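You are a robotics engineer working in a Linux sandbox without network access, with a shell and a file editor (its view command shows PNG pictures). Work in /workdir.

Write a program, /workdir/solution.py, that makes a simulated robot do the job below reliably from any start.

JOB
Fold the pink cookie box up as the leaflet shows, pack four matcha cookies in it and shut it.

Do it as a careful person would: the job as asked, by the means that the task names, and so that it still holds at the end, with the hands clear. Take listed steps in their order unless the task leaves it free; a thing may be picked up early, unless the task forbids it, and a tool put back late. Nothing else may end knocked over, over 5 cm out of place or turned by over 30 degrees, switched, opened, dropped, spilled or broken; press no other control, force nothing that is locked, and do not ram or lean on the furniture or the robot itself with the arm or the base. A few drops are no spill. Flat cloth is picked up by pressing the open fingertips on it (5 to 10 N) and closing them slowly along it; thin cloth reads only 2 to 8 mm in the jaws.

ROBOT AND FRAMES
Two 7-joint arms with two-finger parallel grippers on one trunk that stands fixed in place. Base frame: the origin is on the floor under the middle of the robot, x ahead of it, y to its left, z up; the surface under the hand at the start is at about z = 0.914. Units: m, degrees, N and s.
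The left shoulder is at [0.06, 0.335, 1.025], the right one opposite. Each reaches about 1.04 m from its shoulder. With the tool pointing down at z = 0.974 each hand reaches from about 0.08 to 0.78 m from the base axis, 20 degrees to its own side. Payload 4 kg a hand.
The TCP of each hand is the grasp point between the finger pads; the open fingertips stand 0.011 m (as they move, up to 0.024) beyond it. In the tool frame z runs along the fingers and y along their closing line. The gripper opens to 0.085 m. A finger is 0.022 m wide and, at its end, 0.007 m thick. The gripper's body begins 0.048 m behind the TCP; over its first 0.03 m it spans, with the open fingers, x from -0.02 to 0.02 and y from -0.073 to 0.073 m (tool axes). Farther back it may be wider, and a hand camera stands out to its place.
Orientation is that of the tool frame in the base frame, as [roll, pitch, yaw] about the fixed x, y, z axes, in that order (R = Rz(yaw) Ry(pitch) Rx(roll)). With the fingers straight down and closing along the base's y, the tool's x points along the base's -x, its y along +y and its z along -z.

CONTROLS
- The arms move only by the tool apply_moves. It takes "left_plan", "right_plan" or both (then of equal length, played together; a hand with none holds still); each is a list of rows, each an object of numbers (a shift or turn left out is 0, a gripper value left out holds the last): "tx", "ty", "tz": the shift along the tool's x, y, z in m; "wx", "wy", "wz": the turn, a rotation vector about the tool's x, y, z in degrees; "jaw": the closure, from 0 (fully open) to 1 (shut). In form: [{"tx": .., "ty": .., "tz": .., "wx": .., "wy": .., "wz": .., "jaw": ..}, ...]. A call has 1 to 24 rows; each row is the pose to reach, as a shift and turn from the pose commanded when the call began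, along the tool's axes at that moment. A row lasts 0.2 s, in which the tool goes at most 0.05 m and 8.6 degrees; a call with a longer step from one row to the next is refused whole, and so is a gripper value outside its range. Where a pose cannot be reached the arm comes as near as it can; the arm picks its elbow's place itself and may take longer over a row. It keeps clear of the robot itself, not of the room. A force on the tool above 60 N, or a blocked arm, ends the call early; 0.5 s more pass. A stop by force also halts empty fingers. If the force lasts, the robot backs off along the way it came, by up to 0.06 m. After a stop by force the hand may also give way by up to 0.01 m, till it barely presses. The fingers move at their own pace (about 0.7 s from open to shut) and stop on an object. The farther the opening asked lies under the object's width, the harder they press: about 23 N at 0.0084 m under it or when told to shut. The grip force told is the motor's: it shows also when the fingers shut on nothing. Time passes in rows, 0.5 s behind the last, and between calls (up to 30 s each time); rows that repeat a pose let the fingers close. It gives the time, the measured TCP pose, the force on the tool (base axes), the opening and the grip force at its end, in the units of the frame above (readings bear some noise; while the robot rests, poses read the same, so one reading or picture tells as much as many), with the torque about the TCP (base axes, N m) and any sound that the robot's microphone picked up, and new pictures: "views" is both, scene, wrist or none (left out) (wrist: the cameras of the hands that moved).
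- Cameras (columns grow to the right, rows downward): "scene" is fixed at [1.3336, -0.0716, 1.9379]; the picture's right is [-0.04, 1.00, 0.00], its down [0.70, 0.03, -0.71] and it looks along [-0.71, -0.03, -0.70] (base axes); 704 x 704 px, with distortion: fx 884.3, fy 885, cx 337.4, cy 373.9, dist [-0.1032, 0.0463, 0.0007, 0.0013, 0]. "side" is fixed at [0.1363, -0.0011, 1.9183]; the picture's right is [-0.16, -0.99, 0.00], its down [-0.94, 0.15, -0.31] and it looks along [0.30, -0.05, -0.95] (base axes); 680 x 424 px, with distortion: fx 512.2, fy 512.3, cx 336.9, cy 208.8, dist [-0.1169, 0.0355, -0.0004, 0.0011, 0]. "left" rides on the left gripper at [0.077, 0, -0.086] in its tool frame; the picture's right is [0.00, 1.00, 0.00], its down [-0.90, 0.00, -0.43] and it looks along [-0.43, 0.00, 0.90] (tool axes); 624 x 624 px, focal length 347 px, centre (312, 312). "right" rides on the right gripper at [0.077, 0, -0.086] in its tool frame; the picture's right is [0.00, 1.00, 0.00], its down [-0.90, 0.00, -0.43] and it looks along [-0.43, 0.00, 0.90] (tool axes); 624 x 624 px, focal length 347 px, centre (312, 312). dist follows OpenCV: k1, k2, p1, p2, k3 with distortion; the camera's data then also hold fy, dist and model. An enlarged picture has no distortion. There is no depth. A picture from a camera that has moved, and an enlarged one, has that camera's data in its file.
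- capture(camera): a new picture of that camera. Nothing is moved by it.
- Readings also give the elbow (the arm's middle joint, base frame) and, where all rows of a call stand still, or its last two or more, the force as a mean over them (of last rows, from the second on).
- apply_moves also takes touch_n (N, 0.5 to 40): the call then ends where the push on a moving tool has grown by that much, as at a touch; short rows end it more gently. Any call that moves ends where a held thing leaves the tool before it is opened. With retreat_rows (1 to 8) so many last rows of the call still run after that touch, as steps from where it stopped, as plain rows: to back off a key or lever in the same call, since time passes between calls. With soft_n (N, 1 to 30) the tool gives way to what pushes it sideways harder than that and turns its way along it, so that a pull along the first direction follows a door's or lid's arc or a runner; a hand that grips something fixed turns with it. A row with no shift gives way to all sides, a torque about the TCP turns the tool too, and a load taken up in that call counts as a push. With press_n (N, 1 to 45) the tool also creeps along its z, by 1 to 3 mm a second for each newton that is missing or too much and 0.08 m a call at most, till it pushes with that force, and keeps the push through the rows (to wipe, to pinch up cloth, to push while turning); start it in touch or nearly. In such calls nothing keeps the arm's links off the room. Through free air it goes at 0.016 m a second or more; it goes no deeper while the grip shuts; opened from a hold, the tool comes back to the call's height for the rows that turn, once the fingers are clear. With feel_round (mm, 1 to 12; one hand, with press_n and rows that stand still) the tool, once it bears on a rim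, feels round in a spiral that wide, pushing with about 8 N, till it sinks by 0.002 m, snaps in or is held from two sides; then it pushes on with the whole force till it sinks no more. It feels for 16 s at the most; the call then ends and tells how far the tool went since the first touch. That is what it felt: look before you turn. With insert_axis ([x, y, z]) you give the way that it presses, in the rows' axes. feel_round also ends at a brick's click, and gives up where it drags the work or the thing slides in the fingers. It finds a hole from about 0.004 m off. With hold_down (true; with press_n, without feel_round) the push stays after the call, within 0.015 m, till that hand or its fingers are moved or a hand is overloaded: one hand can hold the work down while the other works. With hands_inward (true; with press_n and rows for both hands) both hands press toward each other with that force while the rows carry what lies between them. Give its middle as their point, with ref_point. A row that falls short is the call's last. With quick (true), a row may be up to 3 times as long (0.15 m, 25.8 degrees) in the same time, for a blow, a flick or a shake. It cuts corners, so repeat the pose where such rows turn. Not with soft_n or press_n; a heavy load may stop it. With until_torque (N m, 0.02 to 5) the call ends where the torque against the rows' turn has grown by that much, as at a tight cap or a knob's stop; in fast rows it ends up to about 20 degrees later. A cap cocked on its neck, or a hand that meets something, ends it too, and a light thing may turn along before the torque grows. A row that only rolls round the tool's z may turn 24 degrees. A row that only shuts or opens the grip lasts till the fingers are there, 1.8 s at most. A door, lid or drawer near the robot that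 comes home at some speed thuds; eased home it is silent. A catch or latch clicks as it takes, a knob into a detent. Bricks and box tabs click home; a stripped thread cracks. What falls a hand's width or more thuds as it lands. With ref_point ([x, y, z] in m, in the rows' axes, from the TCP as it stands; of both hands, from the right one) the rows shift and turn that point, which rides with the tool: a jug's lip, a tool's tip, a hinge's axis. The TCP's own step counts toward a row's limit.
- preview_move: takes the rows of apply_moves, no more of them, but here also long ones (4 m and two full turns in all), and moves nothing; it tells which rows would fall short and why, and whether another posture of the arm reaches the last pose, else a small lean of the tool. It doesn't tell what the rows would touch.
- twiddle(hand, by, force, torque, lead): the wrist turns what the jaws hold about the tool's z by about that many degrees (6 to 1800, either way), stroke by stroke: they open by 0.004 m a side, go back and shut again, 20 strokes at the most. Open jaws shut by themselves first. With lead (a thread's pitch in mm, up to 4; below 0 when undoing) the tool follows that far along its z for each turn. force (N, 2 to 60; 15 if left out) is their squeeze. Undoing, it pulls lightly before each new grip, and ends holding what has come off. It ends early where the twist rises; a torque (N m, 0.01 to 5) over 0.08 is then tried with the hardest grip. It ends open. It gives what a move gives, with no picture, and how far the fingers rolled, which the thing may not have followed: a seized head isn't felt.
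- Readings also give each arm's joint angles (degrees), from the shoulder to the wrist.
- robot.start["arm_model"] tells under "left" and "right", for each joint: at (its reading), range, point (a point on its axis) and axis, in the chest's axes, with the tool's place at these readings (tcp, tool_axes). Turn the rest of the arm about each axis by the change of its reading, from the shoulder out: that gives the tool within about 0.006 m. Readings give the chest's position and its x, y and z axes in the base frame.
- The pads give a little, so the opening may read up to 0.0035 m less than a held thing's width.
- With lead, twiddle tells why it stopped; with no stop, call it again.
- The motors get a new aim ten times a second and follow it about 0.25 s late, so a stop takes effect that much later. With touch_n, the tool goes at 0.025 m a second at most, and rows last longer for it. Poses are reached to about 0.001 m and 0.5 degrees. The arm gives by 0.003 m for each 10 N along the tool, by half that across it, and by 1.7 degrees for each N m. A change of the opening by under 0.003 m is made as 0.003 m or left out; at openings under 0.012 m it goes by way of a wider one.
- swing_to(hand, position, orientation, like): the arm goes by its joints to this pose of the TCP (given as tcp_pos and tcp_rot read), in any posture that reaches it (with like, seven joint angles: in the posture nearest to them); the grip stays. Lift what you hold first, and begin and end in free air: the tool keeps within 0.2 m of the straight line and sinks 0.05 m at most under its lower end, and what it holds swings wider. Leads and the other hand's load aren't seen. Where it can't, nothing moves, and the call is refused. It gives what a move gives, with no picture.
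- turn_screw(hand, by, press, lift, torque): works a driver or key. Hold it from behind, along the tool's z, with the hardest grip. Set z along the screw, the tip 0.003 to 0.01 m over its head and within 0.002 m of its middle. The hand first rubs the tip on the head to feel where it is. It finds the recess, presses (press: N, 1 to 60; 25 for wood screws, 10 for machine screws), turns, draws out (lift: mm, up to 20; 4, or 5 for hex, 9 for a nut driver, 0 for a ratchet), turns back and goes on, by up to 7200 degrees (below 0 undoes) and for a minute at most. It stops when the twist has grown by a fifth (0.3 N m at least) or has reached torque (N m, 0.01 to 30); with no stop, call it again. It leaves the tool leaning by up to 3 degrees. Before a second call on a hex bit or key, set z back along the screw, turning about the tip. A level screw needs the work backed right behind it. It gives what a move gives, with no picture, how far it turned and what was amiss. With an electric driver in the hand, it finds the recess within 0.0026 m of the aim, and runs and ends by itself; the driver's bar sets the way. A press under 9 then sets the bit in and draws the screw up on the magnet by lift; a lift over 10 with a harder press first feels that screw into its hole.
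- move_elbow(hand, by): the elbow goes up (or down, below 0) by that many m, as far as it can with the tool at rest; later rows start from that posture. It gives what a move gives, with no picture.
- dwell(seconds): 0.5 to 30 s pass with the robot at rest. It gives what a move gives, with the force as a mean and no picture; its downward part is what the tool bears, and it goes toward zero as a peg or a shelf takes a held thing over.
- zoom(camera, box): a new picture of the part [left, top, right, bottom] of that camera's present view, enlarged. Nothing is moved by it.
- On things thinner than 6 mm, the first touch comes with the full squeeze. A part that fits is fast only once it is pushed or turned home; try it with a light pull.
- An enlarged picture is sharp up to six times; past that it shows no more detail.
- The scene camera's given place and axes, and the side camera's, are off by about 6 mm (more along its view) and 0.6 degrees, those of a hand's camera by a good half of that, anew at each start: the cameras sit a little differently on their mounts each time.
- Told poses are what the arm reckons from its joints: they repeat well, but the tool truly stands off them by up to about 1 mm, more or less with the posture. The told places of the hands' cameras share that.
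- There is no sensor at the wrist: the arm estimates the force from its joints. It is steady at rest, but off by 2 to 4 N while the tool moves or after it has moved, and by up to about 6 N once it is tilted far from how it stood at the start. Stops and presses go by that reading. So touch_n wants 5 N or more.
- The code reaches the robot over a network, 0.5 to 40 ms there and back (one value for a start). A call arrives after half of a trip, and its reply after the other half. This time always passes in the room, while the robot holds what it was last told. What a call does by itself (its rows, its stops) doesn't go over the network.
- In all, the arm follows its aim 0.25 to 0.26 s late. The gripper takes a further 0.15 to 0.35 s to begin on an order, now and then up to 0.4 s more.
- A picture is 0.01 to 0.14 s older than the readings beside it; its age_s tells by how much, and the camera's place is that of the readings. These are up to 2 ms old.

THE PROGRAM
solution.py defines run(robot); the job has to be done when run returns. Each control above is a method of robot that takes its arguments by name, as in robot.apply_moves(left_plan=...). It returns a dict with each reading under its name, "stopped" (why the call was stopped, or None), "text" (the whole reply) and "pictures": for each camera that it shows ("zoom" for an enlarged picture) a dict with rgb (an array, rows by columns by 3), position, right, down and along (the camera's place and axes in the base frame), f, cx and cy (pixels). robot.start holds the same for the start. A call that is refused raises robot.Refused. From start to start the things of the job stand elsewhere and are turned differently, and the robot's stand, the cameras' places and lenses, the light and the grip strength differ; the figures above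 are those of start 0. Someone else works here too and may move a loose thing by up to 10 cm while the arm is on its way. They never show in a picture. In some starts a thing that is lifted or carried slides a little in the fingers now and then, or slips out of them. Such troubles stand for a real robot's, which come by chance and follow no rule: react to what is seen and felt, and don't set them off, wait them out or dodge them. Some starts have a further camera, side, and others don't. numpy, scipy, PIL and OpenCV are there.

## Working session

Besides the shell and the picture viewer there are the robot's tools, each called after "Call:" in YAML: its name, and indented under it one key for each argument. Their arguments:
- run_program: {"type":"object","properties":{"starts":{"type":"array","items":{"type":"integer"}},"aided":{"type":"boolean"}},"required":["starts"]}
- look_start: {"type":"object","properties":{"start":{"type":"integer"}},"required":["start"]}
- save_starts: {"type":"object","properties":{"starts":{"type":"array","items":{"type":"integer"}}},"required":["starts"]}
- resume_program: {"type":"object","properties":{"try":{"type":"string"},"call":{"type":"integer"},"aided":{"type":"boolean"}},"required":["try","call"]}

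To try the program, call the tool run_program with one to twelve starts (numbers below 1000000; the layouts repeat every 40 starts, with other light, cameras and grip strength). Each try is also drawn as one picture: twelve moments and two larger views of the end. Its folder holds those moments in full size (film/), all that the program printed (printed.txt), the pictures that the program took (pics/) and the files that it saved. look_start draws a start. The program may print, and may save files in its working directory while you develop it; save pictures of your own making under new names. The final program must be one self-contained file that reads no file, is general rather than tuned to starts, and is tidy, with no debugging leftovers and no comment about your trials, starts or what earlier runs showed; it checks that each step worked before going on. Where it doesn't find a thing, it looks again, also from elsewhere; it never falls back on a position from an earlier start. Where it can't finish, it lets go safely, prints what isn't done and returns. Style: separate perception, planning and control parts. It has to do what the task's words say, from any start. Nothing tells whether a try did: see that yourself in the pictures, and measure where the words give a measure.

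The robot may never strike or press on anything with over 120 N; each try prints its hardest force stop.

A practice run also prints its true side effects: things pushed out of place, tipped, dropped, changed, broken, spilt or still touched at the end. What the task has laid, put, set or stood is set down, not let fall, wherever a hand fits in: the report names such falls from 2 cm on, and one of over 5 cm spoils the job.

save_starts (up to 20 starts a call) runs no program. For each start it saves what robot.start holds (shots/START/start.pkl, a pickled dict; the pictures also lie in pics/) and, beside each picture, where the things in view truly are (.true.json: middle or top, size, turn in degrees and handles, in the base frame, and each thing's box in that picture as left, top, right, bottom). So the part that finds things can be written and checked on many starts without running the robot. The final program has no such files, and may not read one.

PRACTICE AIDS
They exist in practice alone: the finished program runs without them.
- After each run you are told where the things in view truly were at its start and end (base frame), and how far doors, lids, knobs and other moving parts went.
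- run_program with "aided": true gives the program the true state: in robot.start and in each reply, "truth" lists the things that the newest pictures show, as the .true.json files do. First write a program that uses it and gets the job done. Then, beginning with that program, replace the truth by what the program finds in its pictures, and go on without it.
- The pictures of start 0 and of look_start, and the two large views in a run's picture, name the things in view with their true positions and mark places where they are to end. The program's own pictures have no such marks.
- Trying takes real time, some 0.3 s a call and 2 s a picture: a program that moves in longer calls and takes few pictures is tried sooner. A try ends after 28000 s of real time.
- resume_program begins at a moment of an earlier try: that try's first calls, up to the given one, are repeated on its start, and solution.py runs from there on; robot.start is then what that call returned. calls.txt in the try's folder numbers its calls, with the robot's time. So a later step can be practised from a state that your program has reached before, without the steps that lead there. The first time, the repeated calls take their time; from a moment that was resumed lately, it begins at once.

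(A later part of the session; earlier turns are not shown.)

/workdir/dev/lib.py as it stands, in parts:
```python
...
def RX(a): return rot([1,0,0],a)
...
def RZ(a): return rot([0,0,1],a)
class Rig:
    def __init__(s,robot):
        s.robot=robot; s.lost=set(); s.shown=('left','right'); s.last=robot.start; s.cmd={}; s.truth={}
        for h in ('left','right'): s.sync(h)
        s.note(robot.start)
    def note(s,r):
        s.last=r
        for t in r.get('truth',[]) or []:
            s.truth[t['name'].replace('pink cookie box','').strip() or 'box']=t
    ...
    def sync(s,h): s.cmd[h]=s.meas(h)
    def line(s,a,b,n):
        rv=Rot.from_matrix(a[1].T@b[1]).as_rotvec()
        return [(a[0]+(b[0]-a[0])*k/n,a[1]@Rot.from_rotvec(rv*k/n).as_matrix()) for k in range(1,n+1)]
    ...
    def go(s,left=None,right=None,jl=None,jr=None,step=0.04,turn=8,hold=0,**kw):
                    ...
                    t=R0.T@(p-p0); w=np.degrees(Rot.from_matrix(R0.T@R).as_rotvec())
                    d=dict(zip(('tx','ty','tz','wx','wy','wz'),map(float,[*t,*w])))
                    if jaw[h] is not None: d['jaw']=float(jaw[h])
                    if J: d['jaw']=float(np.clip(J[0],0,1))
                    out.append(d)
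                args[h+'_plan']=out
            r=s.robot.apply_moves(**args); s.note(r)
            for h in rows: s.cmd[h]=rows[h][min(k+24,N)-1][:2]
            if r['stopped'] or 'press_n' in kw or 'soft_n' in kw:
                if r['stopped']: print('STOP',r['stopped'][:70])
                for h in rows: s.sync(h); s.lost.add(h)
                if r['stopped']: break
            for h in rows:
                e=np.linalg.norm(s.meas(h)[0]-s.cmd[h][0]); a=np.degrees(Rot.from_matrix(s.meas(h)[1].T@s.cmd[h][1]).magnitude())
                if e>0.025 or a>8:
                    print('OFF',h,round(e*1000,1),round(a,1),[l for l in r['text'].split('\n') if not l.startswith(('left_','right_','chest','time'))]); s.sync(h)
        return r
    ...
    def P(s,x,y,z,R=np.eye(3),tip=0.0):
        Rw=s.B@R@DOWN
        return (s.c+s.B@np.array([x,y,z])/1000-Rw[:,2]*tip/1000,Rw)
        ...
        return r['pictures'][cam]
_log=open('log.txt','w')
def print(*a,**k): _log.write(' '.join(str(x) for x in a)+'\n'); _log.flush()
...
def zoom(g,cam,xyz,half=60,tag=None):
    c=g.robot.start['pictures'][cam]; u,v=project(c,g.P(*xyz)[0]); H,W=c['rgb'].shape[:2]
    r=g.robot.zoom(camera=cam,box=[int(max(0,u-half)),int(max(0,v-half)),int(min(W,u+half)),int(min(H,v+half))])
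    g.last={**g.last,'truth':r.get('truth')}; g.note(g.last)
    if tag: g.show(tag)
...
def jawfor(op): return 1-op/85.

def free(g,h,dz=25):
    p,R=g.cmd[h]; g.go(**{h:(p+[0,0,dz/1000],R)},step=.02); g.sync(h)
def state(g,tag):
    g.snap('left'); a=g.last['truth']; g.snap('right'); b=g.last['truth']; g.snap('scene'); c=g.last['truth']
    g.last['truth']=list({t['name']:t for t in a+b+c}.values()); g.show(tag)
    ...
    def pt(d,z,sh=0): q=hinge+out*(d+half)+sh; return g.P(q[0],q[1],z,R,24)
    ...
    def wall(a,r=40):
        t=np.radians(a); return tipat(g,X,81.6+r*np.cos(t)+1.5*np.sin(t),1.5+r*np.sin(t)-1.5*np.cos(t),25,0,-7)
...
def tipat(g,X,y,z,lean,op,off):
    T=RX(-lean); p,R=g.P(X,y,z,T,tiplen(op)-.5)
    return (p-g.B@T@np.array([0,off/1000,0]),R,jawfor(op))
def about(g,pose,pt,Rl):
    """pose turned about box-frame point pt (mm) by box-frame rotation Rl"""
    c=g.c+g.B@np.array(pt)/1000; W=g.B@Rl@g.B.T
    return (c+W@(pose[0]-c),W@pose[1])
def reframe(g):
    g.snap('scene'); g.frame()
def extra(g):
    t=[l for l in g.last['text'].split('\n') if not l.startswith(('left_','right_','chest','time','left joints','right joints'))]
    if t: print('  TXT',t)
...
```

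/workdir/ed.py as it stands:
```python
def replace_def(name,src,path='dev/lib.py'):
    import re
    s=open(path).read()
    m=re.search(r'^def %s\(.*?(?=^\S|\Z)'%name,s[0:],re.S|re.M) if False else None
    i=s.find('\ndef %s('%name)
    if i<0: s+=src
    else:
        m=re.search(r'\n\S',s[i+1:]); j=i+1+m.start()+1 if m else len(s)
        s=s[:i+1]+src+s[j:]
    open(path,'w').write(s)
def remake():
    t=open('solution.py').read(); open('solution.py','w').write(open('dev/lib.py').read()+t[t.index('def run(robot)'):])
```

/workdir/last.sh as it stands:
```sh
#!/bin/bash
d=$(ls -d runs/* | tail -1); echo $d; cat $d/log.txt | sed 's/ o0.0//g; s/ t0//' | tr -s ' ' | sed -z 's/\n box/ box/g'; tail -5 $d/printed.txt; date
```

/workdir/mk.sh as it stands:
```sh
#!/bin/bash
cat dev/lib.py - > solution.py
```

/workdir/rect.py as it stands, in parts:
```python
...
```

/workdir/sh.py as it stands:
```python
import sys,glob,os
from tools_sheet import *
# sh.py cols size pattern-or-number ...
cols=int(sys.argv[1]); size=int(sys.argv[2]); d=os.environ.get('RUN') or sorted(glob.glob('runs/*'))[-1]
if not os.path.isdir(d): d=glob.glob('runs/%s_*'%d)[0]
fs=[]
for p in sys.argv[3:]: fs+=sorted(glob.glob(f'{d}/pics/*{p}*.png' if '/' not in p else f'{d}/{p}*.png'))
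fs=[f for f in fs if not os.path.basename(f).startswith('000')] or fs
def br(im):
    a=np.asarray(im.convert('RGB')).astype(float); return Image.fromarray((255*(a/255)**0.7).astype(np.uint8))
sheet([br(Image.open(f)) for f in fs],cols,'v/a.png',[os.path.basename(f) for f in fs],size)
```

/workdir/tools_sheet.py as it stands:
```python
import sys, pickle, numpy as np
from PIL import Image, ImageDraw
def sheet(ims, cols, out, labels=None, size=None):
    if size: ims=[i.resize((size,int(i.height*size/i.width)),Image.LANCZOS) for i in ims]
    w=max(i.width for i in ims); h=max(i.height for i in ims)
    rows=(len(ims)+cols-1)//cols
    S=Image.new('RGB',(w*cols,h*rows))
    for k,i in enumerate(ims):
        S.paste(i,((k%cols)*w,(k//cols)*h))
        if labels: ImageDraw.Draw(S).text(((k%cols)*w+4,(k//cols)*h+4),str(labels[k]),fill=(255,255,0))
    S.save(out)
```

```bash
cd /workdir && python3 - <<'EOF'
import pickle,numpy as np
np.set_printoptions(precision=4,suppress=True,linewidth=200)
s=pickle.load(open('shots/8/start.pkl','rb'))
m=s['arm_model']
for h in m:
    print(h, [k for k in m[h]] if isinstance(m[h],dict) else type(m[h]))
print(m['right'])
print(s['right_joint angles'],s['right_elbow'],s['right_tcp_pos'],s['chest position'])
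EOF
ls runs/024*/film; python3 sh.py 4 400 film/
```

```text
left ['at', 'range', 'point', 'axis', 'slides', 'tcp', 'tool_axes']
right ['at', 'range', 'point', 'axis', 'slides', 'tcp', 'tool_axes']
{'at': [14.75, 20.09, -23.48, 68.99, 7.89, 92.42, 143.36], 'range': [[-175.0, 175.0], [-126.0, 126.0], [-175.0, 175.0], [2.0, 145.0], [-175.0, 175.0], [-117.0, 117.0], [-175.0, 175.0]], 'point': [[0.06, -0.33, -0.1284], [0.0614, -0.3352, 0.0], [0.1329, -0.323, 0.1976], [0.199, -0.2995, 0.396], [0.3624, -0.1703, 0.4058], [0.4473, -0.1071, 0.4103], [0.4472, -0.107, 0.2428]], 'axis': [[0.0, 0.0, 1.0], [-0.2545, 0.9671, 0.0], [-0.3323, -0.0874, -0.9391], [-0.5952, 0.7918, 0.1369], [-0.8021, -0.5957, -0.0425], [-0.5962, 0.8029, -0.0004], [-0.0004, 0.0001, 1.0]], 'slides': [False, False, False, False, False, False, False], 'tcp': [0.4473, -0.107, 0.1008], 'tool_axes': [[-1.0, 0.0007, -0.0004], [0.0007, 1.0, -0.0001], [0.0004, -0.0001, -1.0]]}
[14.7, 20.1, -23.5, 69.0, 7.9, 92.4, 143.4] [0.1991, -0.2999, 1.4211] [0.4474, -0.1072, 1.1255] [0.0001, -0.0001, 1.0248]
00_217s.png
01_230s.png
02_243s.png
03_256s.png
04_271s.png
05_288s.png
06_288s.png
07_305s.png
08_320s.png
09_320s.png
10_339s.png
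11_339s.png
```

View /workdir/v/a.png

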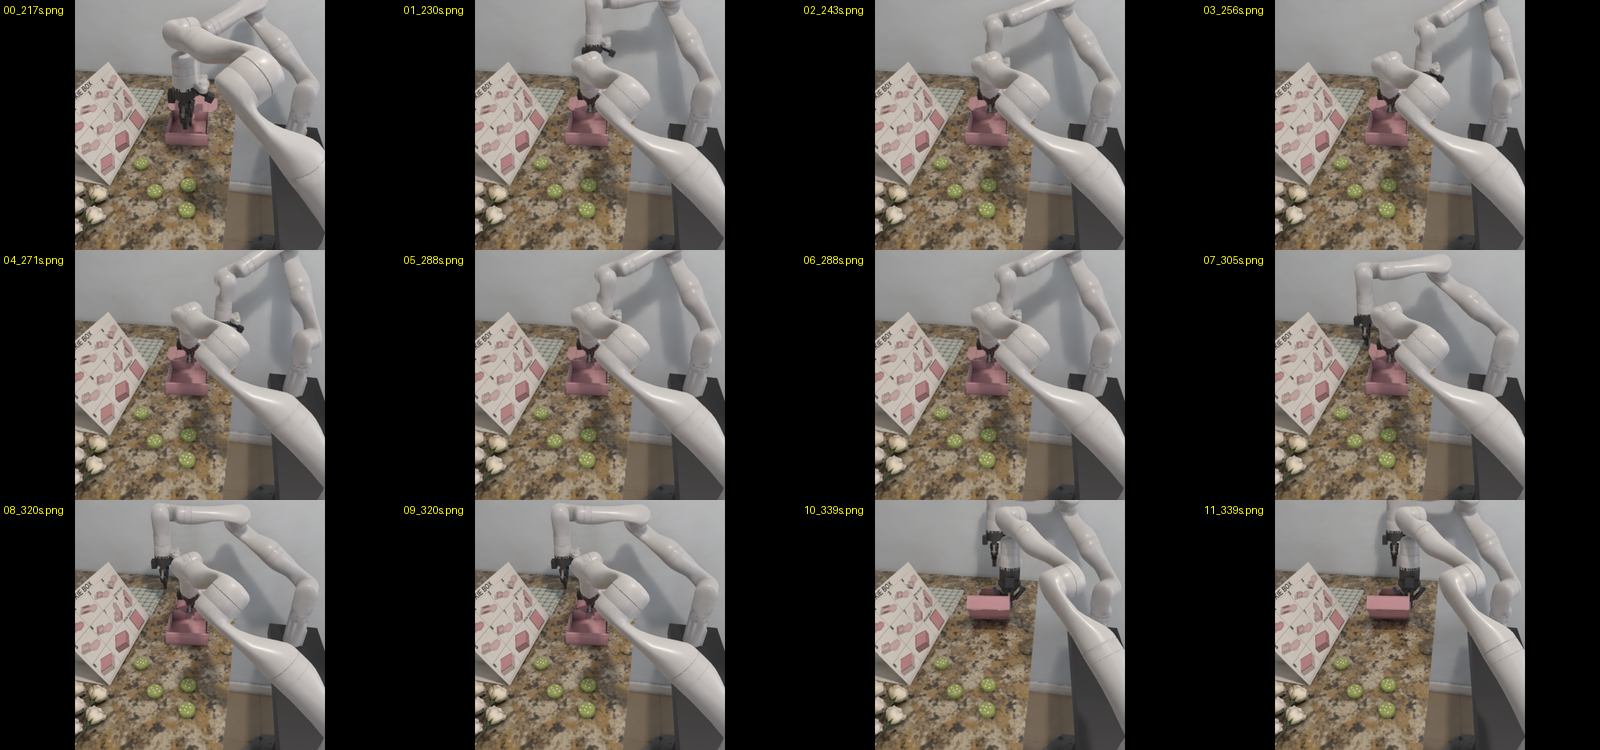

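```bash
cd /workdir && cat rect.py; python3 - <<'EOF'
import pickle,numpy as np,json,glob
from rect import *
np.set_printoptions(precision=0,suppress=True,linewidth=200)
for s in range(20):
    T={}
    for f in glob.glob(f'shots/{s}/pics/*.true.json'):
        j=json.load(open(f)); j=j if isinstance(j,list) else j.get('things',j)
        for t in j: T.setdefault(t['name'],{})[tuple(np.round(t.get('centre',t.get('top',[0,0,0])),3))]=t
    b=list(T['pink cookie box'].values())[0]; th=(b['yaw'])%360-180; c=np.array(b['centre'][:2]); a=np.radians(th); B=np.array([[np.cos(a),-np.sin(a)],[np.sin(a),np.cos(a)]])
    L=lambda p:((np.array(p[:2])-c)@B*1000).round().astype(int).tolist()
    oth={n:[(L(k),round((t.get('yaw',0)-th+180)%360-180)) for k,t in v.items()] for n,v in T.items() if 'pink' not in n and 'cookie' not in n}
    print(s,(c*1000).astype(int),int(th),'LS',L([.06,.335]),'RS',L([.06,-.335]),'ck',[L(k) for k in T.get('matcha cookie',{})],oth)
EOF
```

```text
import json, numpy as np, pickle, cv2, glob
def project(cam,P):
    d=P-np.array(cam['position']); x=d@np.array(cam['right']); y=d@np.array(cam['down']); z=d@np.array(cam['along'])
    x=x/z;y=y/z
    if 'dist' in cam:
        k1,k2,p1,p2,k3=cam['dist'][:5]; r2=x*x+y*y; g=1+k1*r2+k2*r2*r2+k3*r2**3
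        x,y=x*g+2*p1*x*y+p2*(r2+2*x*x), y*g+p1*(r2+2*y*y)+2*p2*x*y
    return np.stack([cam['f']*x+cam['cx'],cam.get('fy',cam['f'])*y+cam['cy']],-1)
def ortho(cam,c,th,xr,yr,res,z):
    X,Y=np.meshgrid(np.arange(*xr,res),np.arange(*yr,res),indexing='ij')
    P=np.stack([c[0]+np.cos(th)*X-np.sin(th)*Y,c[1]+np.sin(th)*X+np.cos(th)*Y,0*X+z],-1)
    uv=project(cam,P).astype(np.float32)-0.5
    return cv2.remap(cam['rgb'],uv[...,0],uv[...,1],cv2.INTER_LINEAR)
def truth(s):
    T={}
    for f in glob.glob(f'shots/{s}/pics/*.true.json'):
        for x in json.load(open(f))['things']: T[x['name']]=x
    b=T['pink cookie box']; return np.array(b['centre'][:2]),np.radians(b['yaw']-180)
if __name__=='__main__':
    from tools_sheet import *
    ims=[]
    for s in range(20):
        d=pickle.load(open(f'shots/{s}/start.pkl','rb')); c,th=truth(s)
        ims.append(Image.fromarray(ortho(d['pictures']['side'],c,th,(-.3,.5),(-.5,.55),.0025,.917)))
    sheet(ims,4,'v/a.png',list(range(20)))
0 [ 445 -122] 27 LS [-136, 582] RS [-440, -15] ck [[149, 298], [268, 126], [31, 237], [179, 147]] {}
1 [ 653 -160] -20 LS [-727, 262] RS [-497, -367] ck [[-168, 250], [-72, 342], [-80, 253], [-234, 220]] {}
2 [ 612 -110] -11 LS [-627, 331] RS [-499, -326] ck [[-5, 320], [-137, 207], [-74, 260], [78, 252]] {}
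3 [488 -47] 7 LS [-378, 431] RS [-460, -234] ck [[35, 216], [114, 207], [170, 290], [26, 312]] {}
4 [ 518 -110] -14 LS [-552, 321] RS [-390, -329] ck [[-15, 241], [-101, 261], [-176, 246], [61, 298]] {}
5 [ 512 -203] -8 LS [-522, 470] RS [-429, -194] ck [[114, 210], [25, 281], [-127, 233], [-62, 296]] {'white rose': [([171, 632], -91), ([149, 666], -95)]}
6 [ 480 -193] -30 LS [-628, 247] RS [-293, -333] ck [[-31, 382], [-194, 210], [-131, 255], [-49, 277]] {}
7 [ 417 -109] 18 LS [-202, 533] RS [-409, -105] ck [[75, 268], [139, 189], [151, 348], [264, 227]] {'white rose': [([470, 525], -121)]}
8 [527 -97] 7 LS [-411, 486] RS [-493, -179] ck [[-16, 274], [153, 188], [86, 303], [-19, 365]] {}
9 [ 465 -210] -10 LS [-493, 466] RS [-377, -193] ck [[53, 268], [-199, 212], [-29, 230], [-110, 237]] {}
10 [ 591 -133] -32 LS [-698, 115] RS [-343, -453] ck [[-166, 160], [14, 282], [-222, 214], [-84, 233]] {}
11 [479  -3] -11 LS [-476, 252] RS [-348, -406] ck [[3, 230], [27, 315], [-145, 203], [-111, 302]] {}
12 [ 483 -129] 0 LS [-423, 464] RS [-423, -206] ck [[-176, 248], [-100, 257], [90, 262], [-9, 252]] {}
13 [503 -89] -2 LS [-458, 408] RS [-434, -261] ck [[-101, 318], [151, 267], [-20, 250], [59, 311]] {}
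14 [ 635 -144] 6 LS [-522, 536] RS [-592, -130] ck [[-67, 241], [14, 216], [-152, 201], [93, 207]] {}
15 [ 606 -231] -18 LS [-694, 370] RS [-487, -268] ck [[-59, 247], [-163, 211], [-121, 315], [26, 259]] {}
16 [ 530 -106] -20 LS [-592, 254] RS [-363, -376] ck [[-92, 291], [-7, 286], [53, 366], [-139, 186]] {}
17 [ 535 -112] -4 LS [-505, 413] RS [-458, -256] ck [[-192, 132], [-155, 233], [37, 266], [-68, 286]] {'white rose': [([125, 608], -99), ([144, 572], -95)]}
18 [ 496 -177] -15 LS [-554, 382] RS [-380, -265] ck [[-61, 349], [-127, 262], [-144, 164], [19, 351]] {}
19 [ 535 -197] -16 LS [-603, 380] RS [-419, -264] ck [[-117, 220], [45, 260], [-39, 263], [-183, 148]] {'white rose': [([48, 620], -87), ([74, 589], -83)]}
```

```bash
cd /workdir && python3 - <<'EOF'
from rect import *
from tools_sheet import *
from PIL import ImageDraw
ims=[];names=[]
for s in (0,1,6,10,11,15,16,9,14,5,7,8):
    d=pickle.load(open(f'shots/{s}/start.pkl','rb')); acc=[]
    res=.003
    for cam in ('side','scene'):
        o=ortho(d['pictures'][cam],(0,0),0,(0,1.1),(-.8,.5),res,.914)[::-1,::-1]
        acc.append(o)
    o=np.where((acc[0].sum(-1,keepdims=True)>0),acc[0],acc[1])
    im=Image.fromarray(np.ascontiguousarray(o)); dr=ImageDraw.Draw(im)
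    for y in (.335,-.335):
        u=(.5-y)/res; v=(1.1-.06)/res; dr.ellipse([u-15,v-15,u+15,v+15],outline='red')
    for y in (-.4,-.5,-.6): dr.line([((.5-y)/res,0),((.5-y)/res,400)],fill='cyan')
    ims.append(im); names.append(s)
sheet(ims,4,'v/a.png',names)
EOF
```

```text
(no output)
```

View /workdir/v/a.png

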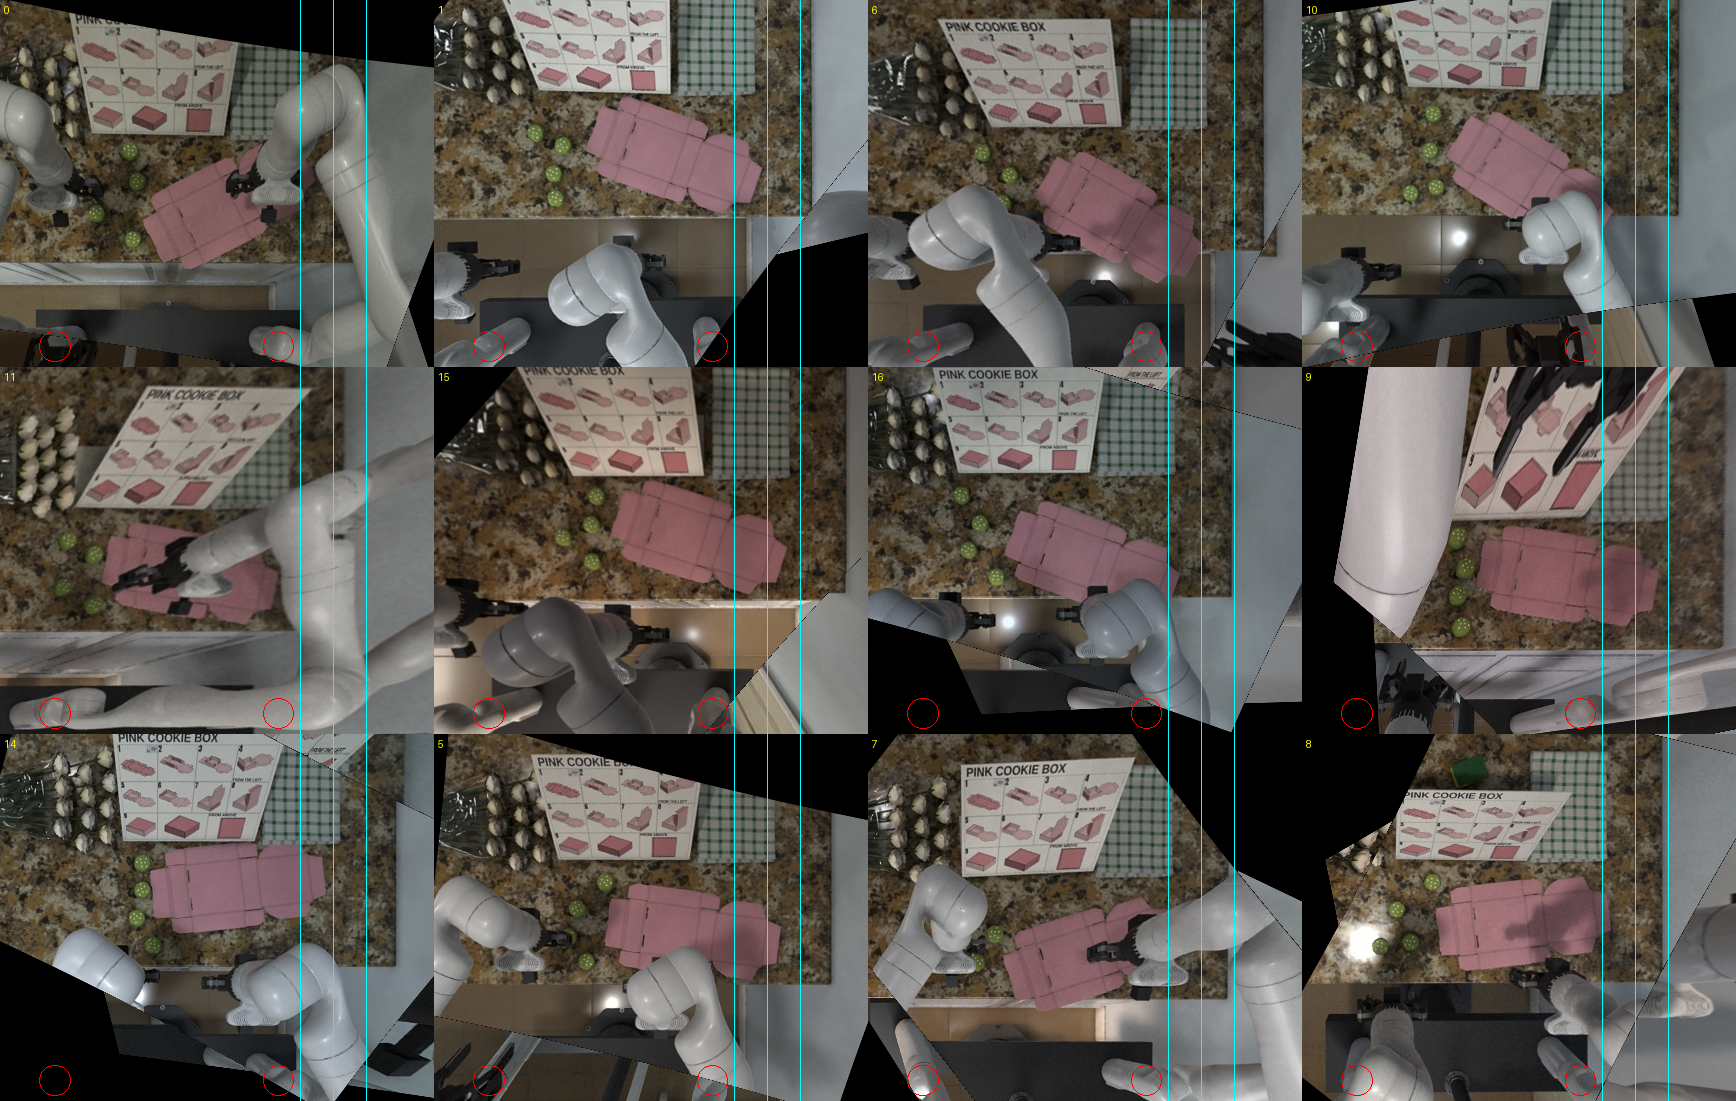

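```bash
cd /workdir
python3 - <<'EOF'
from ed import *
s=open('dev/lib.py').read()
s=s.replace("""        s.last=r
""","""        s.last=r
        if 'left_elbow' in r and r.get('time_s')!=getattr(s,'_t',None):
            s._t=r['time_s']; _j.write(json.dumps({k:(np.asarray(v).tolist()) for k,v in r.items() if k.endswith(('tcp_pos','tcp_rot','angles','elbow','_force','time_s'))})+'\\n'); _j.flush()
""").replace("_log=open('log.txt','w')","_log=open('log.txt','w'); _j=open('joints.txt','w')")
s=s.replace("""            if r['stopped'] or 'press_n' in kw""","""            if r.get('heard'): print('HEARD',r['heard'])
            if r['stopped'] or 'press_n' in kw""")
s=s.replace("""if not l.startswith(('left_','right_','chest','time'))]); s.sync(h)""","""if not l.startswith(('left_','right_','chest','time'))]); s.sync(h); return r""")
s+='''def elbow(g,h,by=0.3):
    e=g.last[h+'_elbow']; g.note(g.robot.move_elbow(hand=h,by=by)); print('elbow',h,e,'->',g.last[h+'_elbow'])
'''
open('dev/lib.py','w').write(s)
EOF
./mk.sh <<'EOF'
def run(robot):
    g=Rig(robot); reframe(g); g.shown=('left',); I=np.eye(3)
    free(g,'left',30); g.go(left=g.P(0,-100,100,RX(-30),24)); g.go(left=g.P(-60,60,100,RX(-30),24))
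    elbow(g,'right'); elbow(g,'left')
    g.go(right=g.P(0,-250,200,I,24)); elbow(g,'right')
    R=RX(-45)@RZ(90); h='left'
    g.go(left=g.P(-76.5,65,80,R,24),jl=jawfor(35),hold=2)
    g.go(left=g.P(-76.5,10,22,R,24)); g.go(jl=1,hold=5)
    g.go(left=[g.P(-76.5,10,27,R,24),g.P(-76.5,110,27,R,24),g.P(-76.5,110,22,R,24)],step=.02); reframe(g)
    p0=g.cmd[h]
    def tl(a): p,Rr=about(g,p0,(0,-81.6,1.5),RX(a)); return (p-[0,0,0.001*min(1,a/10)],Rr)
    g.go(right=g.P(0,-330,200,I,24)); elbow(g,'right')
    g.go(left=[tl(a) for a in np.linspace(0,65,12)[1:]],step=.012); g.note(g.robot.dwell(seconds=3)); state(g,'tilt')
    g.go(right=g.P(0,-380,200,I,24))
    g.go(left=[tl(a) for a in np.linspace(65,0,12)[1:]],step=.012); state(g,'down'); g.shown=('right',)
    def lidpt(b,l,r,out=0):
        b=np.radians(b); l=b+np.radians(l)
        return np.array([-81.6,1.5])+50*np.array([-np.cos(b),np.sin(b)])+r*np.array([-np.cos(l),np.sin(l)])+(1.5+out)*np.array([-np.sin(l),-np.cos(l)])
    def at(b,l,r,lean,out=0): return tipat(g,20,*lidpt(b,l,r,out),lean,0,7)[:2]
    g.go(right=tipat(g,20,-320,150,-30,0,7)[:2]); elbow(g,'right')
    g.go(right=tipat(g,20,-320,80,-30,0,7)[:2]); g.go(right=at(30,5,135,-40,3))
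    g.go(right=[at(b,5,135,-40) for b in range(35,92,5)],step=.015); state(g,'b90')
    g.go(right=[at(90,l,130,-40) for l in (10,20,30)],step=.015); state(g,'l30')
    g.go(jl=jawfor(30),hold=4); p,R=g.cmd['left']; g.go(left=(p-R[:,2]*.15,R)); state(g,'free')
    for l in (45,60,70,80,90):
        g.go(right=at(90,l,130,-40+(l-30)/3),step=.008); extra(g); state(g,'l%d'%l)
    g.go(right=at(90,90,130,-20,-5),step=.008);extra(g); state(g,'push'); zoom(g,'scene',(0,0,30),110)
    g.go(right=at(90,90,130,-20,15),step=.008); state(g,'r15')
    g.go(right=at(90,90,130,-20,120),step=.02); state(g,'rel'); zoom(g,'scene',(0,0,30),110)
EOF
```

```text
(no output)
```

Call:
resume_program:
  try: "023_start8"
  call: 210
  aided: true

```text
start 8: the program ran to its end; ended at 379 s after 76 calls; force stops 0; side effects: none; picture: runs/025_start8/film.png
truly, at the start (base frame, m): pink cookie box middle [0.527, -0.097, 0.915], turned -173.0 degrees; matcha cookie middle [0.478, 0.173, 0.923], turned 11.0 degrees; pink cookie box inside top [0.527, -0.099, 0.917], turned -173.0 degrees; matcha cookie middle [0.656, 0.108, 0.923], turned 101.0 degrees; matcha cookie middle [0.575, 0.214, 0.923], turned 64.0 degrees; matcha cookie middle [0.464, 0.263, 0.923], turned -75.0 degrees; pink cookie box right side middle [0.426, -0.109, 0.915], turned to -0.0 degrees (shut 90.0, open 0.0); pink cookie box right back ear middle [0.438, -0.215, 0.915], turned to 0.0 degrees (shut 90.0, open 0.0); pink cookie box right front ear middle [0.414, -0.002, 0.915], turned to -0.0 degrees (shut 90.0, open 0.0); pink cookie box back wall middle [0.539, -0.203, 0.915], turned to -0.0 degrees (shut 90.0, open 0.0); pink cookie box front wall middle [0.515, 0.009, 0.915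], turned to -0.0 degrees (shut 90.0, open 0.0); pink cookie box wall top middle [0.512, 0.037, 0.915], turned to -0.0 degrees (shut 90.0, open 0.0); pink cookie box left side middle [0.628, -0.086, 0.915], turned to -0.0 degrees (shut 90.0, open 0.0); pink cookie box inner wall middle [0.508, 0.065, 0.915], turned to 0.0 degrees (shut 90.0, open 0.0); pink cookie box left back ear middle [0.64, -0.191, 0.915], turned to 0.0 degrees (shut 90.0, open 0.0); pink cookie box right lid wing middle [0.461, -0.318, 0.915], turned to 0.0 degrees (shut 90.0, open 0.0)
truly, at the end (base frame, m): pink cookie box middle [0.516, -0.004, 0.915], turned -173.0 degrees; matcha cookie middle [0.478, 0.173, 0.923], turned 11.0 degrees; pink cookie box inside top [0.516, -0.006, 0.917], turned -173.0 degrees; matcha cookie middle [0.656, 0.108, 0.923], turned 101.0 degrees; matcha cookie middle [0.575, 0.214, 0.923], turned 64.0 degrees; matcha cookie middle [0.464, 0.263, 0.923], turned -75.0 degrees; pink cookie box wall top middle [0.506, 0.074, 0.966], turned to 81.5 degrees (shut 90.0, open 0.0); pink cookie box right front ear middle [0.46, 0.068, 0.94], turned to 89.6 degrees (shut 90.0, open 0.0); pink cookie box front wall middle [0.506, 0.077, 0.941], turned to 89.5 degrees (shut 90.0, open 0.0); pink cookie box inner wall middle [0.507, 0.07, 0.942], turned to 97.5 degrees (shut 90.0, open 0.0); pink cookie box right side middle [0.44, -0.013, 0.941], turned to 90.4 degrees (shut 90.0, open 0.0); pink cookie box left side middle [0.593, 0.006, 0.941], turned to 88.8 degrees (shut 90.0, open 0.0); pink cookie box left back ear middle [0.575, -0.076, 0.941], turned to 89.7 degrees (shut 90.0, open 0.0); pink cookie box right back ear middle [0.478, -0.087, 0.94], turned to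 91.0 degrees (shut 90.0, open 0.0); pink cookie box back wall middle [0.529, -0.108, 0.926], turned to 23.8 degrees (shut 90.0, open 0.0); pink cookie box left lid wing middle [0.609, -0.187, 0.984], turned to 96.8 degrees (shut 90.0, open 0.0)
truly, parts that move: pink cookie box right side turns from 90 (shut) to 0 (open) degrees: -0 at the start, -0 to 90.4 on the way, 90.4 at the end; pink cookie box right back ear turns from 90 (shut) to 0 (open) degrees: 0 at the start, 0 to 92 on the way, 91 at the end; pink cookie box right front ear turns from 90 (shut) to 0 (open) degrees: -0 at the start, -0 to 89.6 on the way, 89.6 at the end; pink cookie box back wall turns from 90 (shut) to 0 (open) degrees: -0 at the start, -0.1 to 63.7 on the way, 23.8 at the end; pink cookie box front wall turns from 90 (shut) to 0 (open) degrees: -0 at the start, -0 to 89.5 on the way, 89.5 at the end; pink cookie box wall top turns from 90 (shut) to 0 (open) degrees: -0 at the start, -0 to 81.5 on the way, 81.5 at the end; pink cookie box left side turns from 90 (shut) to 0 (open) degrees: -0 at the start, -0 to 88.8 on the way, 88.8 at the end; pink cookie box inner wall turns from 90 (shut) to 0 (open) degrees: 0 at the start, 0 to 97.6 on the way, 97.5 at the end
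```

```bash
cd /workdir && ./last.sh | sed 's/lfe=.. //; s/rfe=.. //; s/fw=.. //; s/iw=.. //; s/wt=..//' | head -70; tail -2 runs/025*/calls.txt; python3 sh.py 5 330 zoom scene
```

```text
runs/025_start8
OFF left 27.9 2.1 ["left joints allow a turn about the tool's z of: [70.0, -320.0]"]
elbow right [0.3861, -0.426, 1.274] -> [0.379, -0.4041, 1.289]
elbow left [0.2889, 0.3761, 1.375] -> [0.2299, 0.317, 1.4101]
elbow right [0.2612, -0.421, 1.383] -> [0.263, -0.4208, 1.3818]
elbow right [0.262, -0.4122, 1.3852] -> [0.259, -0.404, 1.388]
tilt t=347.6 L [-75.8 -62.1 92.1] F[1.4 0.3 1.3] o3.1 box[ 0 -47 75] y-173 t64 bw=63 lbe=89 ls=88 rbe=91 rlw=95 rs=90 
down t=352.2 L [-76.1 8.6 23.9] F[ 1.5 -1.3 4.1] o3.1 box[1 0 3] y-173 t1 bw=23 lbe=89 lf=95 ls=88 rbe=91 rs=90 
STOP stopped in row 4 (right hand): the arm was blocked (upper arm on somet
elbow right [0.2881, -0.5259, 1.319] -> [0.2881, -0.5259, 1.319]
STOP stopped in row 2 (right hand): the arm was blocked (upper arm on somet
STOP stopped in row 2 (right hand): the arm was blocked; the commanded pose
STOP stopped in row 3 (right hand): the arm was blocked (upper arm on somet
b90 t=359.7 R [ 20.5 -252. 136.6] F[3.1 0.9 0.4] box[-1 -1 2] y-173 lf=95 lid=0 llw=96 rbe=91 rlw=95 rs=90 
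l30 t=363.7 R [ 19.9 -23.9 159.5] F[3. 1.5 0.3] box[-1 -1 2] y-173 bw=23 lbe=89 llw=96 ls=88 rbe=91 rs=90 
free t=367.2 R [ 19.8 -22.9 159.6] F[3.2 2. 0.6] box[-1 -1 1] y-173 bw=23 lbe=89 lid=-1 llw=96 ls=88 rbe=91 rs=90 
 TXT ['hardest press of base, trunk or arm so far: 83 N', 'stops so far: 4']
l45 t=369.5 R [ 19.5 2.1 140.2] F[3.2 1.4 0.5] box[-1 -1 1] y-173 bw=23 lbe=89 llw=96 ls=88 rbe=91 rs=90 
 TXT ['hardest press of base, trunk or arm so far: 83 N', 'stops so far: 4']
l60 t=371.1 R [ 19.4 23.4 113.5] F[3.4 1. 0.4] box[-1 -1 1] y-173 bw=23 lbe=89 llw=96 ls=88 rbe=91 rs=90 
 TXT ['hardest press of base, trunk or arm so far: 83 N', 'stops so far: 4']
l70 t=372.2 R [19.7 32.3 93.9] F[2.1 0.9 0.8] box[-1 -1 1] y-173 bw=23 lbe=89 llw=96 ls=88 rbe=91 rs=90 
 TXT ['hardest press of base, trunk or arm so far: 83 N', 'stops so far: 4']
l80 t=373.4 R [20. 39.1 72. ] F[2.2 0.1 0.7] box[-1 -1 1] y-173 bw=23 lbe=89 llw=96 ls=88 rbe=91 rs=90 
 TXT ['hardest press of base, trunk or arm so far: 83 N', 'stops so far: 4']
l90 t=374.7 R [19.7 40.6 49.9] F[1.3 0.5 0.6] box[-1 -1 1] y-173 bw=23 lbe=89 llw=96 ls=88 rbe=91 rs=90 
 TXT ['hardest press of base, trunk or arm so far: 83 N', 'stops so far: 4']
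push t=375.5 R [19.3 40.7 44.6] F[1.4 0.6 0.2] box[-1 -1 1] y-173 bw=23 lbe=89 llw=96 ls=88 rbe=91 rs=90 
r15 t=376.7 R [19.8 41.3 65.2] F[ 1.7 -0. 0.3] box[-1 -1 1] y-173 bw=23 lbe=89 llw=96 ls=88 rbe=91 rs=90 
rel t=378.4 R [ 18.9 40.7 170.8] F[ 1.5 0.7 -0.2] box[-1 -1 1] y-173 bw=23 lbe=89 llw=96 ls=88 rbe=91 rs=90 
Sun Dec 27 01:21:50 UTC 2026
285 378.5 s capture
286 378.5 s zoom
```

```bash
cd /workdir && cat > kin.py <<'EOF'
import numpy as np, pickle, json
from scipy.spatial.transform import Rotation as Rot
def rod(a,t):
    K=np.array([[0,-a[2],a[1]],[a[2],0,-a[0]],[-a[1],a[0],0]]); return np.eye(3)+np.sin(t)*K+(1-np.cos(t))*K@K
class Arm:
    def __init__(s,start,h):
        m=start['arm_model'][h]; s.at=np.radians(m['at']); s.lim=np.radians(m['range']); s.pt=np.array(m['point']); s.ax=np.array(m['axis']); s.ax/=np.linalg.norm(s.ax,axis=1)[:,None]
        s.tcp=np.array(m['tcp']); s.R0=np.array(m['tool_axes']).T; s.o=np.array(start['chest position'])
    def fk(s,q):
        R=np.eye(3); t=np.zeros(3); P=[];A=[]
        for i in range(7):
            P.append(R@s.pt[i]+t); A.append(R@s.ax[i]); Ri=rod(s.ax[i],q[i]-s.at[i]); t=t+R@(s.pt[i]-Ri@s.pt[i]); R=R@Ri
        p=R@s.tcp+t; P=np.array(P);A=np.array(A)
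        J=np.vstack([np.cross(A,p-P).T,A.T])
        return p+s.o,R@s.R0,J,P+s.o
    def swivel(s,q):
        P=s.fk(q)[3]; S,E,W=P[1],P[3],P[5]; u=(W-S)/np.linalg.norm(W-S); up=np.array([0,0,1.])-u*u[2]; up/=np.linalg.norm(up); lf=np.cross(up,u)
        return np.degrees(np.arctan2((E-S)@lf,(E-S)@up))
    def step(s,q,p,R,w=1,n=30,W=np.ones(7)):
        for i in range(n):
            p0,R0,J,_=s.fk(q); e=np.r_[p-p0,Rot.from_matrix(R@R0.T).as_rotvec()]
            if np.abs(e).max()<1e-5: break
            e*=min(1,0.03/np.abs(e).max()); Jw=J*W
            q=q+W*(Jw.T@np.linalg.solve(Jw@Jw.T+1e-5*np.eye(6),e))
        return q
if __name__=='__main__':
    import sys,glob
    np.set_printoptions(precision=3,suppress=True,linewidth=200)
    d=glob.glob('runs/%s_*'%sys.argv[1])[0]; st=pickle.load(open('shots/%s/start.pkl'%d.split('start')[1],'rb'))
    L=[json.loads(l) for l in open(d+'/joints.txt')]
    for h in sys.argv[2:]:
        a=Arm(st,h); prev=None
        for r in L:
            q=np.radians(r[h+'_joint angles']); p,R,J,P=a.fk(q)
            if prev is not None and np.abs(q-prev).max()<.03: continue
            qq=q if prev is None else a.step(prev,p,R,n=200)
            print(h[0],'%.0f'%r['time_s'],np.round(np.degrees(q)).astype(int),'p',p,'z',np.round(R[:,2],2),'err %.1f'%(1000*np.linalg.norm(p-r[h+'_tcp_pos'])),'sw %.0f pinv %.0f'%(a.swivel(q),a.swivel(qq))); prev=q
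EOF
python3 kin.py 025 right left
```

```text
r 320 [-15  54 -52  42  40  95 169] p [ 0.683 -0.327  0.998] z [ 0.  0. -1.] err 1.1 sw -46 pinv -46
r 326 [-12  52 -39  42  29  92 174] p [ 0.684 -0.327  0.997] z [ 0.  0. -1.] err 0.3 sw -34 pinv -46
r 329 [-22  32 -44  53  22 101 175] p [ 0.562 -0.353  1.138] z [ 0. -0. -1.] err 0.4 sw -29 pinv -29
r 340 [-20  32 -44  54  22 101 173] p [ 0.559 -0.33   1.137] z [-0. -0. -1.] err 0.8 sw -29 pinv -29
r 341 [-19  31 -39  54  19 100 175] p [ 0.559 -0.331  1.137] z [-0. -0. -1.] err 0.4 sw -25 pinv -29
r 349 [-28  35 -53  52  28 104 175] p [ 0.564 -0.381  1.139] z [ 0. -0. -1.] err 1.1 sw -37 pinv -26
r 354 [-39  46 -64  55  15  96 175] p [ 0.577 -0.339  1.089] z [-0.06  0.43 -0.9 ] err 0.5 sw -50 pinv -46
r 356 [-38  46 -64  60  15  91 174] p [ 0.577 -0.313  1.07 ] z [-0.06  0.44 -0.9 ] err 0.2 sw -49 pinv -49
r 358 [-38  47 -66  63  14  88 172] p [ 0.574 -0.283  1.066] z [-0.06  0.47 -0.88] err 0.6 sw -50 pinv -49
r 360 [-38  46 -66  65  12  86 173] p [ 0.569 -0.263  1.071] z [-0.06  0.49 -0.87] err 0.2 sw -49 pinv -51
r 364 [-21  46 -70  70   7  69 153] p [ 0.542 -0.04   1.092] z [-0.08  0.64 -0.77] err 0.6 sw -51 pinv -48
r 370 [-15  44 -66  70  11  68 149] p [ 0.538 -0.012  1.074] z [-0.07  0.57 -0.82] err 0.3 sw -48 pinv -48
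r 371 [ -8  44 -62  69  14  68 145] p [0.535 0.01  1.048] z [-0.06  0.5  -0.87] err 0.6 sw -45 pinv -45
r 372 [ -4  45 -59  69  16  68 142] p [0.534 0.021 1.03 ] z [-0.05  0.45 -0.89] err 0.5 sw -43 pinv -43
r 373 [  0  46 -57  69  19  68 140] p [0.534 0.028 1.008] z [-0.05  0.39 -0.92] err 0.8 sw -42 pinv -42
r 375 [  3  46 -54  69  21  68 139] p [0.533 0.031 0.986] z [-0.05  0.34 -0.94] err 0.7 sw -40 pinv -40
r 377 [  3  46 -54  67  21  70 139] p [0.533 0.032 1.002] z [-0.04  0.34 -0.94] err 0.8 sw -41 pinv -41
r 378 [  7  42 -55  50  19  87 139] p [0.532 0.032 1.107] z [-0.04  0.34 -0.94] err 0.5 sw -42 pinv -42
l 320 [ 26  60 -50  52  29  53 117] p [ 0.55  -0.261  0.938] z [ 0.07 -0.52 -0.85] err 0.9 sw 44 pinv 44
l 321 [ 27  60 -49  49  28  56 117] p [ 0.547 -0.259  0.94 ] z [ 0.05 -0.5  -0.87] err 0.2 sw 44 pinv 44
l 322 [ 19  50 -53  54  24  63 117] p [ 0.54  -0.192  1.036] z [ 0.06 -0.5  -0.87] err 0.7 sw 43 pinv 43
l 325 [ -9  34 -64  89  16  50 122] p [ 0.462 -0.042  1.035] z [ 0.06 -0.49 -0.87] err 0.3 sw 37 pinv 37
l 328 [  6  24 -34  90 -11  49 143] p [ 0.462 -0.041  1.036] z [ 0.06 -0.49 -0.87] err 0.5 sw 16 pinv 37
l 333 [  0  22 -29 108 -48  37  94] p [ 0.444 -0.033  1.012] z [ 0.09 -0.7  -0.71] err 0.5 sw 12 pinv 11
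l 335 [  8  31 -30 107 -53  25  98] p [ 0.45  -0.087  0.954] z [ 0.09 -0.7  -0.71] err 0.9 sw 16 pinv 17
l 339 [ -9  27 -34 116 -55  31 110] p [0.438 0.013 0.954] z [ 0.09 -0.7  -0.71] err 0.4 sw 16 pinv 16
l 344 [ 54  55   8  25   6 117  36] p [ 0.45  -0.082  1.03 ] z [-0.04  0.34 -0.94] err 0.3 sw -4 pinv 0
l 352 [ -9  27 -34 116 -53  31 108] p [0.439 0.013 0.955] z [ 0.09 -0.69 -0.72] err 0.3 sw 16 pinv 11
l 367 [-25  10 -29 110 -45  60 103] p [0.424 0.115 1.062] z [ 0.09 -0.69 -0.72] err 0.4 sw 6 pinv 6
```

```bash
cd /workdir && grep " 352\.2" runs/025*/calls.txt
./mk.sh <<'EOF'
def run(robot):
    g=Rig(robot); reframe(g); I=np.eye(3); g.shown=('right',)
    def lidpt(b,l,r,out=0):
        b=np.radians(b); l=b+np.radians(l)
        return np.array([-81.6,1.5])+50*np.array([-np.cos(b),np.sin(b)])+r*np.array([-np.cos(l),np.sin(l)])+(1.5+out)*np.array([-np.sin(l),-np.cos(l)])
    def fin(y,z,lean):
        T=RX(lean); p,R=g.P(20,y,z,T@RZ(-90),23.5); return (p-g.B@T@np.array([0,.011,0]),R)
    def at(b,l,r,lean,out=0): return fin(*lidpt(b,l,r,out),lean)
    g.go(right=g.P(0,-330,200,RZ(-90),24)); elbow(g,'right')
    g.go(right=fin(-310,150,35)); elbow(g,'right')
    g.go(right=fin(-300,65,35)); g.go(right=at(22,0,140,40,3))
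    g.go(right=[at(b,5,138,40) for b in range(25,92,5)],step=.015); state(g,'b90')
    g.go(right=[at(90,l,130,40) for l in (10,20,30)],step=.015); state(g,'l30')
    g.go(jl=jawfor(30),hold=4); p,R=g.cmd['left']; g.go(left=(p-R[:,2]*.15,R)); state(g,'free')
    for l in (45,60,70,80,90):
        g.go(right=at(90,l,130,40-(l-30)/2),step=.008); state(g,'l%d'%l)
    g.go(right=at(90,90,130,10,-5),step=.008); state(g,'push'); zoom(g,'scene',(0,0,30),110)
    g.go(right=at(90,90,130,10,15),step=.008); state(g,'r15')
    g.go(right=at(90,90,130,10,120),step=.02); state(g,'rel'); zoom(g,'scene',(0,0,30),110)
EOF
```

```text
232 352.2 s apply_moves
233 352.2 s capture
234 352.2 s capture
```

Call:
resume_program:
  try: "025_start8"
  call: 232
  aided: true

```text
start 8: the program crashed; ended at 381 s after 45 calls; force stops 0; side effects: cookie box lid is still touched; cookie box flap is still touched; picture: runs/026_start8/film.png
truly, at the start (base frame, m): pink cookie box middle [0.527, -0.097, 0.915], turned -173.0 degrees; matcha cookie middle [0.478, 0.173, 0.923], turned 11.0 degrees; pink cookie box inside top [0.527, -0.099, 0.917], turned -173.0 degrees; matcha cookie middle [0.656, 0.108, 0.923], turned 101.0 degrees; matcha cookie middle [0.575, 0.214, 0.923], turned 64.0 degrees; matcha cookie middle [0.464, 0.263, 0.923], turned -75.0 degrees; pink cookie box right side middle [0.426, -0.109, 0.915], turned to -0.0 degrees (shut 90.0, open 0.0); pink cookie box right back ear middle [0.438, -0.215, 0.915], turned to 0.0 degrees (shut 90.0, open 0.0); pink cookie box right front ear middle [0.414, -0.002, 0.915], turned to -0.0 degrees (shut 90.0, open 0.0); pink cookie box back wall middle [0.539, -0.203, 0.915], turned to -0.0 degrees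 (shut 90.0, open 0.0); pink cookie box front wall middle [0.515, 0.009, 0.915], turned to -0.0 degrees (shut 90.0, open 0.0); pink cookie box wall top middle [0.512, 0.037, 0.915], turned to -0.0 degrees (shut 90.0, open 0.0); pink cookie box left side middle [0.628, -0.086, 0.915], turned to -0.0 degrees (shut 90.0, open 0.0); pink cookie box inner wall middle [0.508, 0.065, 0.915], turned to 0.0 degrees (shut 90.0, open 0.0); pink cookie box left back ear middle [0.64, -0.191, 0.915], turned to 0.0 degrees (shut 90.0, open 0.0); pink cookie box right lid wing middle [0.461, -0.318, 0.915], turned to 0.0 degrees (shut 90.0, open 0.0)
truly, at the end (base frame, m): pink cookie box middle [0.474, 0.143, 0.915], turned -161.0 degrees; matcha cookie middle [0.443, 0.246, 0.923], turned 19.0 degrees; pink cookie box inside top [0.475, 0.142, 0.917], turned -161.0 degrees; matcha cookie middle [0.656, 0.108, 0.923], turned 101.0 degrees; matcha cookie middle [0.575, 0.214, 0.923], turned 64.0 degrees; matcha cookie middle [0.463, 0.291, 0.923], turned -98.0 degrees; pink cookie box lid middle [0.51, 0.041, 1.034], turned to 34.5 degrees (shut 90.0, open 0.0); pink cookie box back wall middle [0.506, 0.053, 0.936], turned to 56.4 degrees (shut 90.0, open 0.0); pink cookie box left back ear middle [0.546, 0.086, 0.941], turned to 90.0 degrees (shut 90.0, open 0.0); pink cookie box left lid wing middle [0.57, 0.082, 1.037], turned to 96.7 degrees (shut 90.0, open 0.0); pink cookie box right lid wing middle [0.437, 0.036, 1.037], turned to 95.1 degrees (shut 90.0, open 0.0); pink cookie box right back ear middle [0.455, 0.053, 0.94], turned to 88.7 degrees (shut 90.0, open 0.0); pink cookie box lid flap middle [0.504, 0.058, 1.098], turned to 125.4 degrees (shut 90.0, open 0.0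); pink cookie box right side middle [0.402, 0.118, 0.941], turned to 90.1 degrees (shut 90.0, open 0.0); pink cookie box wall top middle [0.448, 0.217, 0.966], turned to 81.6 degrees (shut 90.0, open 0.0); pink cookie box left side middle [0.547, 0.169, 0.941], turned to 88.8 degrees (shut 90.0, open 0.0)
truly, parts that move: pink cookie box right side turns from 90 (shut) to 0 (open) degrees: -0 at the start, -0 to 90.4 on the way, 90.1 at the end; pink cookie box right back ear turns from 90 (shut) to 0 (open) degrees: 0 at the start, 0 to 92 on the way, 88.7 at the end; pink cookie box right front ear turns from 90 (shut) to 0 (open) degrees: -0 at the start, -0 to 89.6 on the way, 89.6 at the end; pink cookie box back wall turns from 90 (shut) to 0 (open) degrees: -0 at the start, -0.1 to 86.7 on the way, 56.4 at the end; pink cookie box front wall turns from 90 (shut) to 0 (open) degrees: -0 at the start, -0 to 89.5 on the way, 89.5 at the end; pink cookie box wall top turns from 90 (shut) to 0 (open) degrees: -0 at the start, -0 to 81.6 on the way, 81.6 at the end; pink cookie box left side turns from 90 (shut) to 0 (open) degrees: -0 at the start, -0 to 88.8 on the way, 88.8 at the end; pink cookie box inner wall turns from 90 (shut) to 0 (open) degrees: 0 at the start, 0 to 97.5 on the way, 97.5 at the end
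Traceback (most recent call last):
  File "solution.py", line 252, in run
    g.go(right=at(90,90,130,10,-5),step=.008); state(g,'push'); zoom(g,'scene',(0,0,30),110)
                                                                ~~~~^^^^^^^^^^^^^^^^^^^^^^^^
  File "solution.py", line 101, in zoom
    c=g.robot.start['pictures'][cam]; u,v=project(c,g.P(*xyz)[0]); H,W=c['rgb'].shape[:2]
      ~~~~~~~~~~~~~~~~~~~~~~~~~^^^^^
KeyError: 'scene'
```

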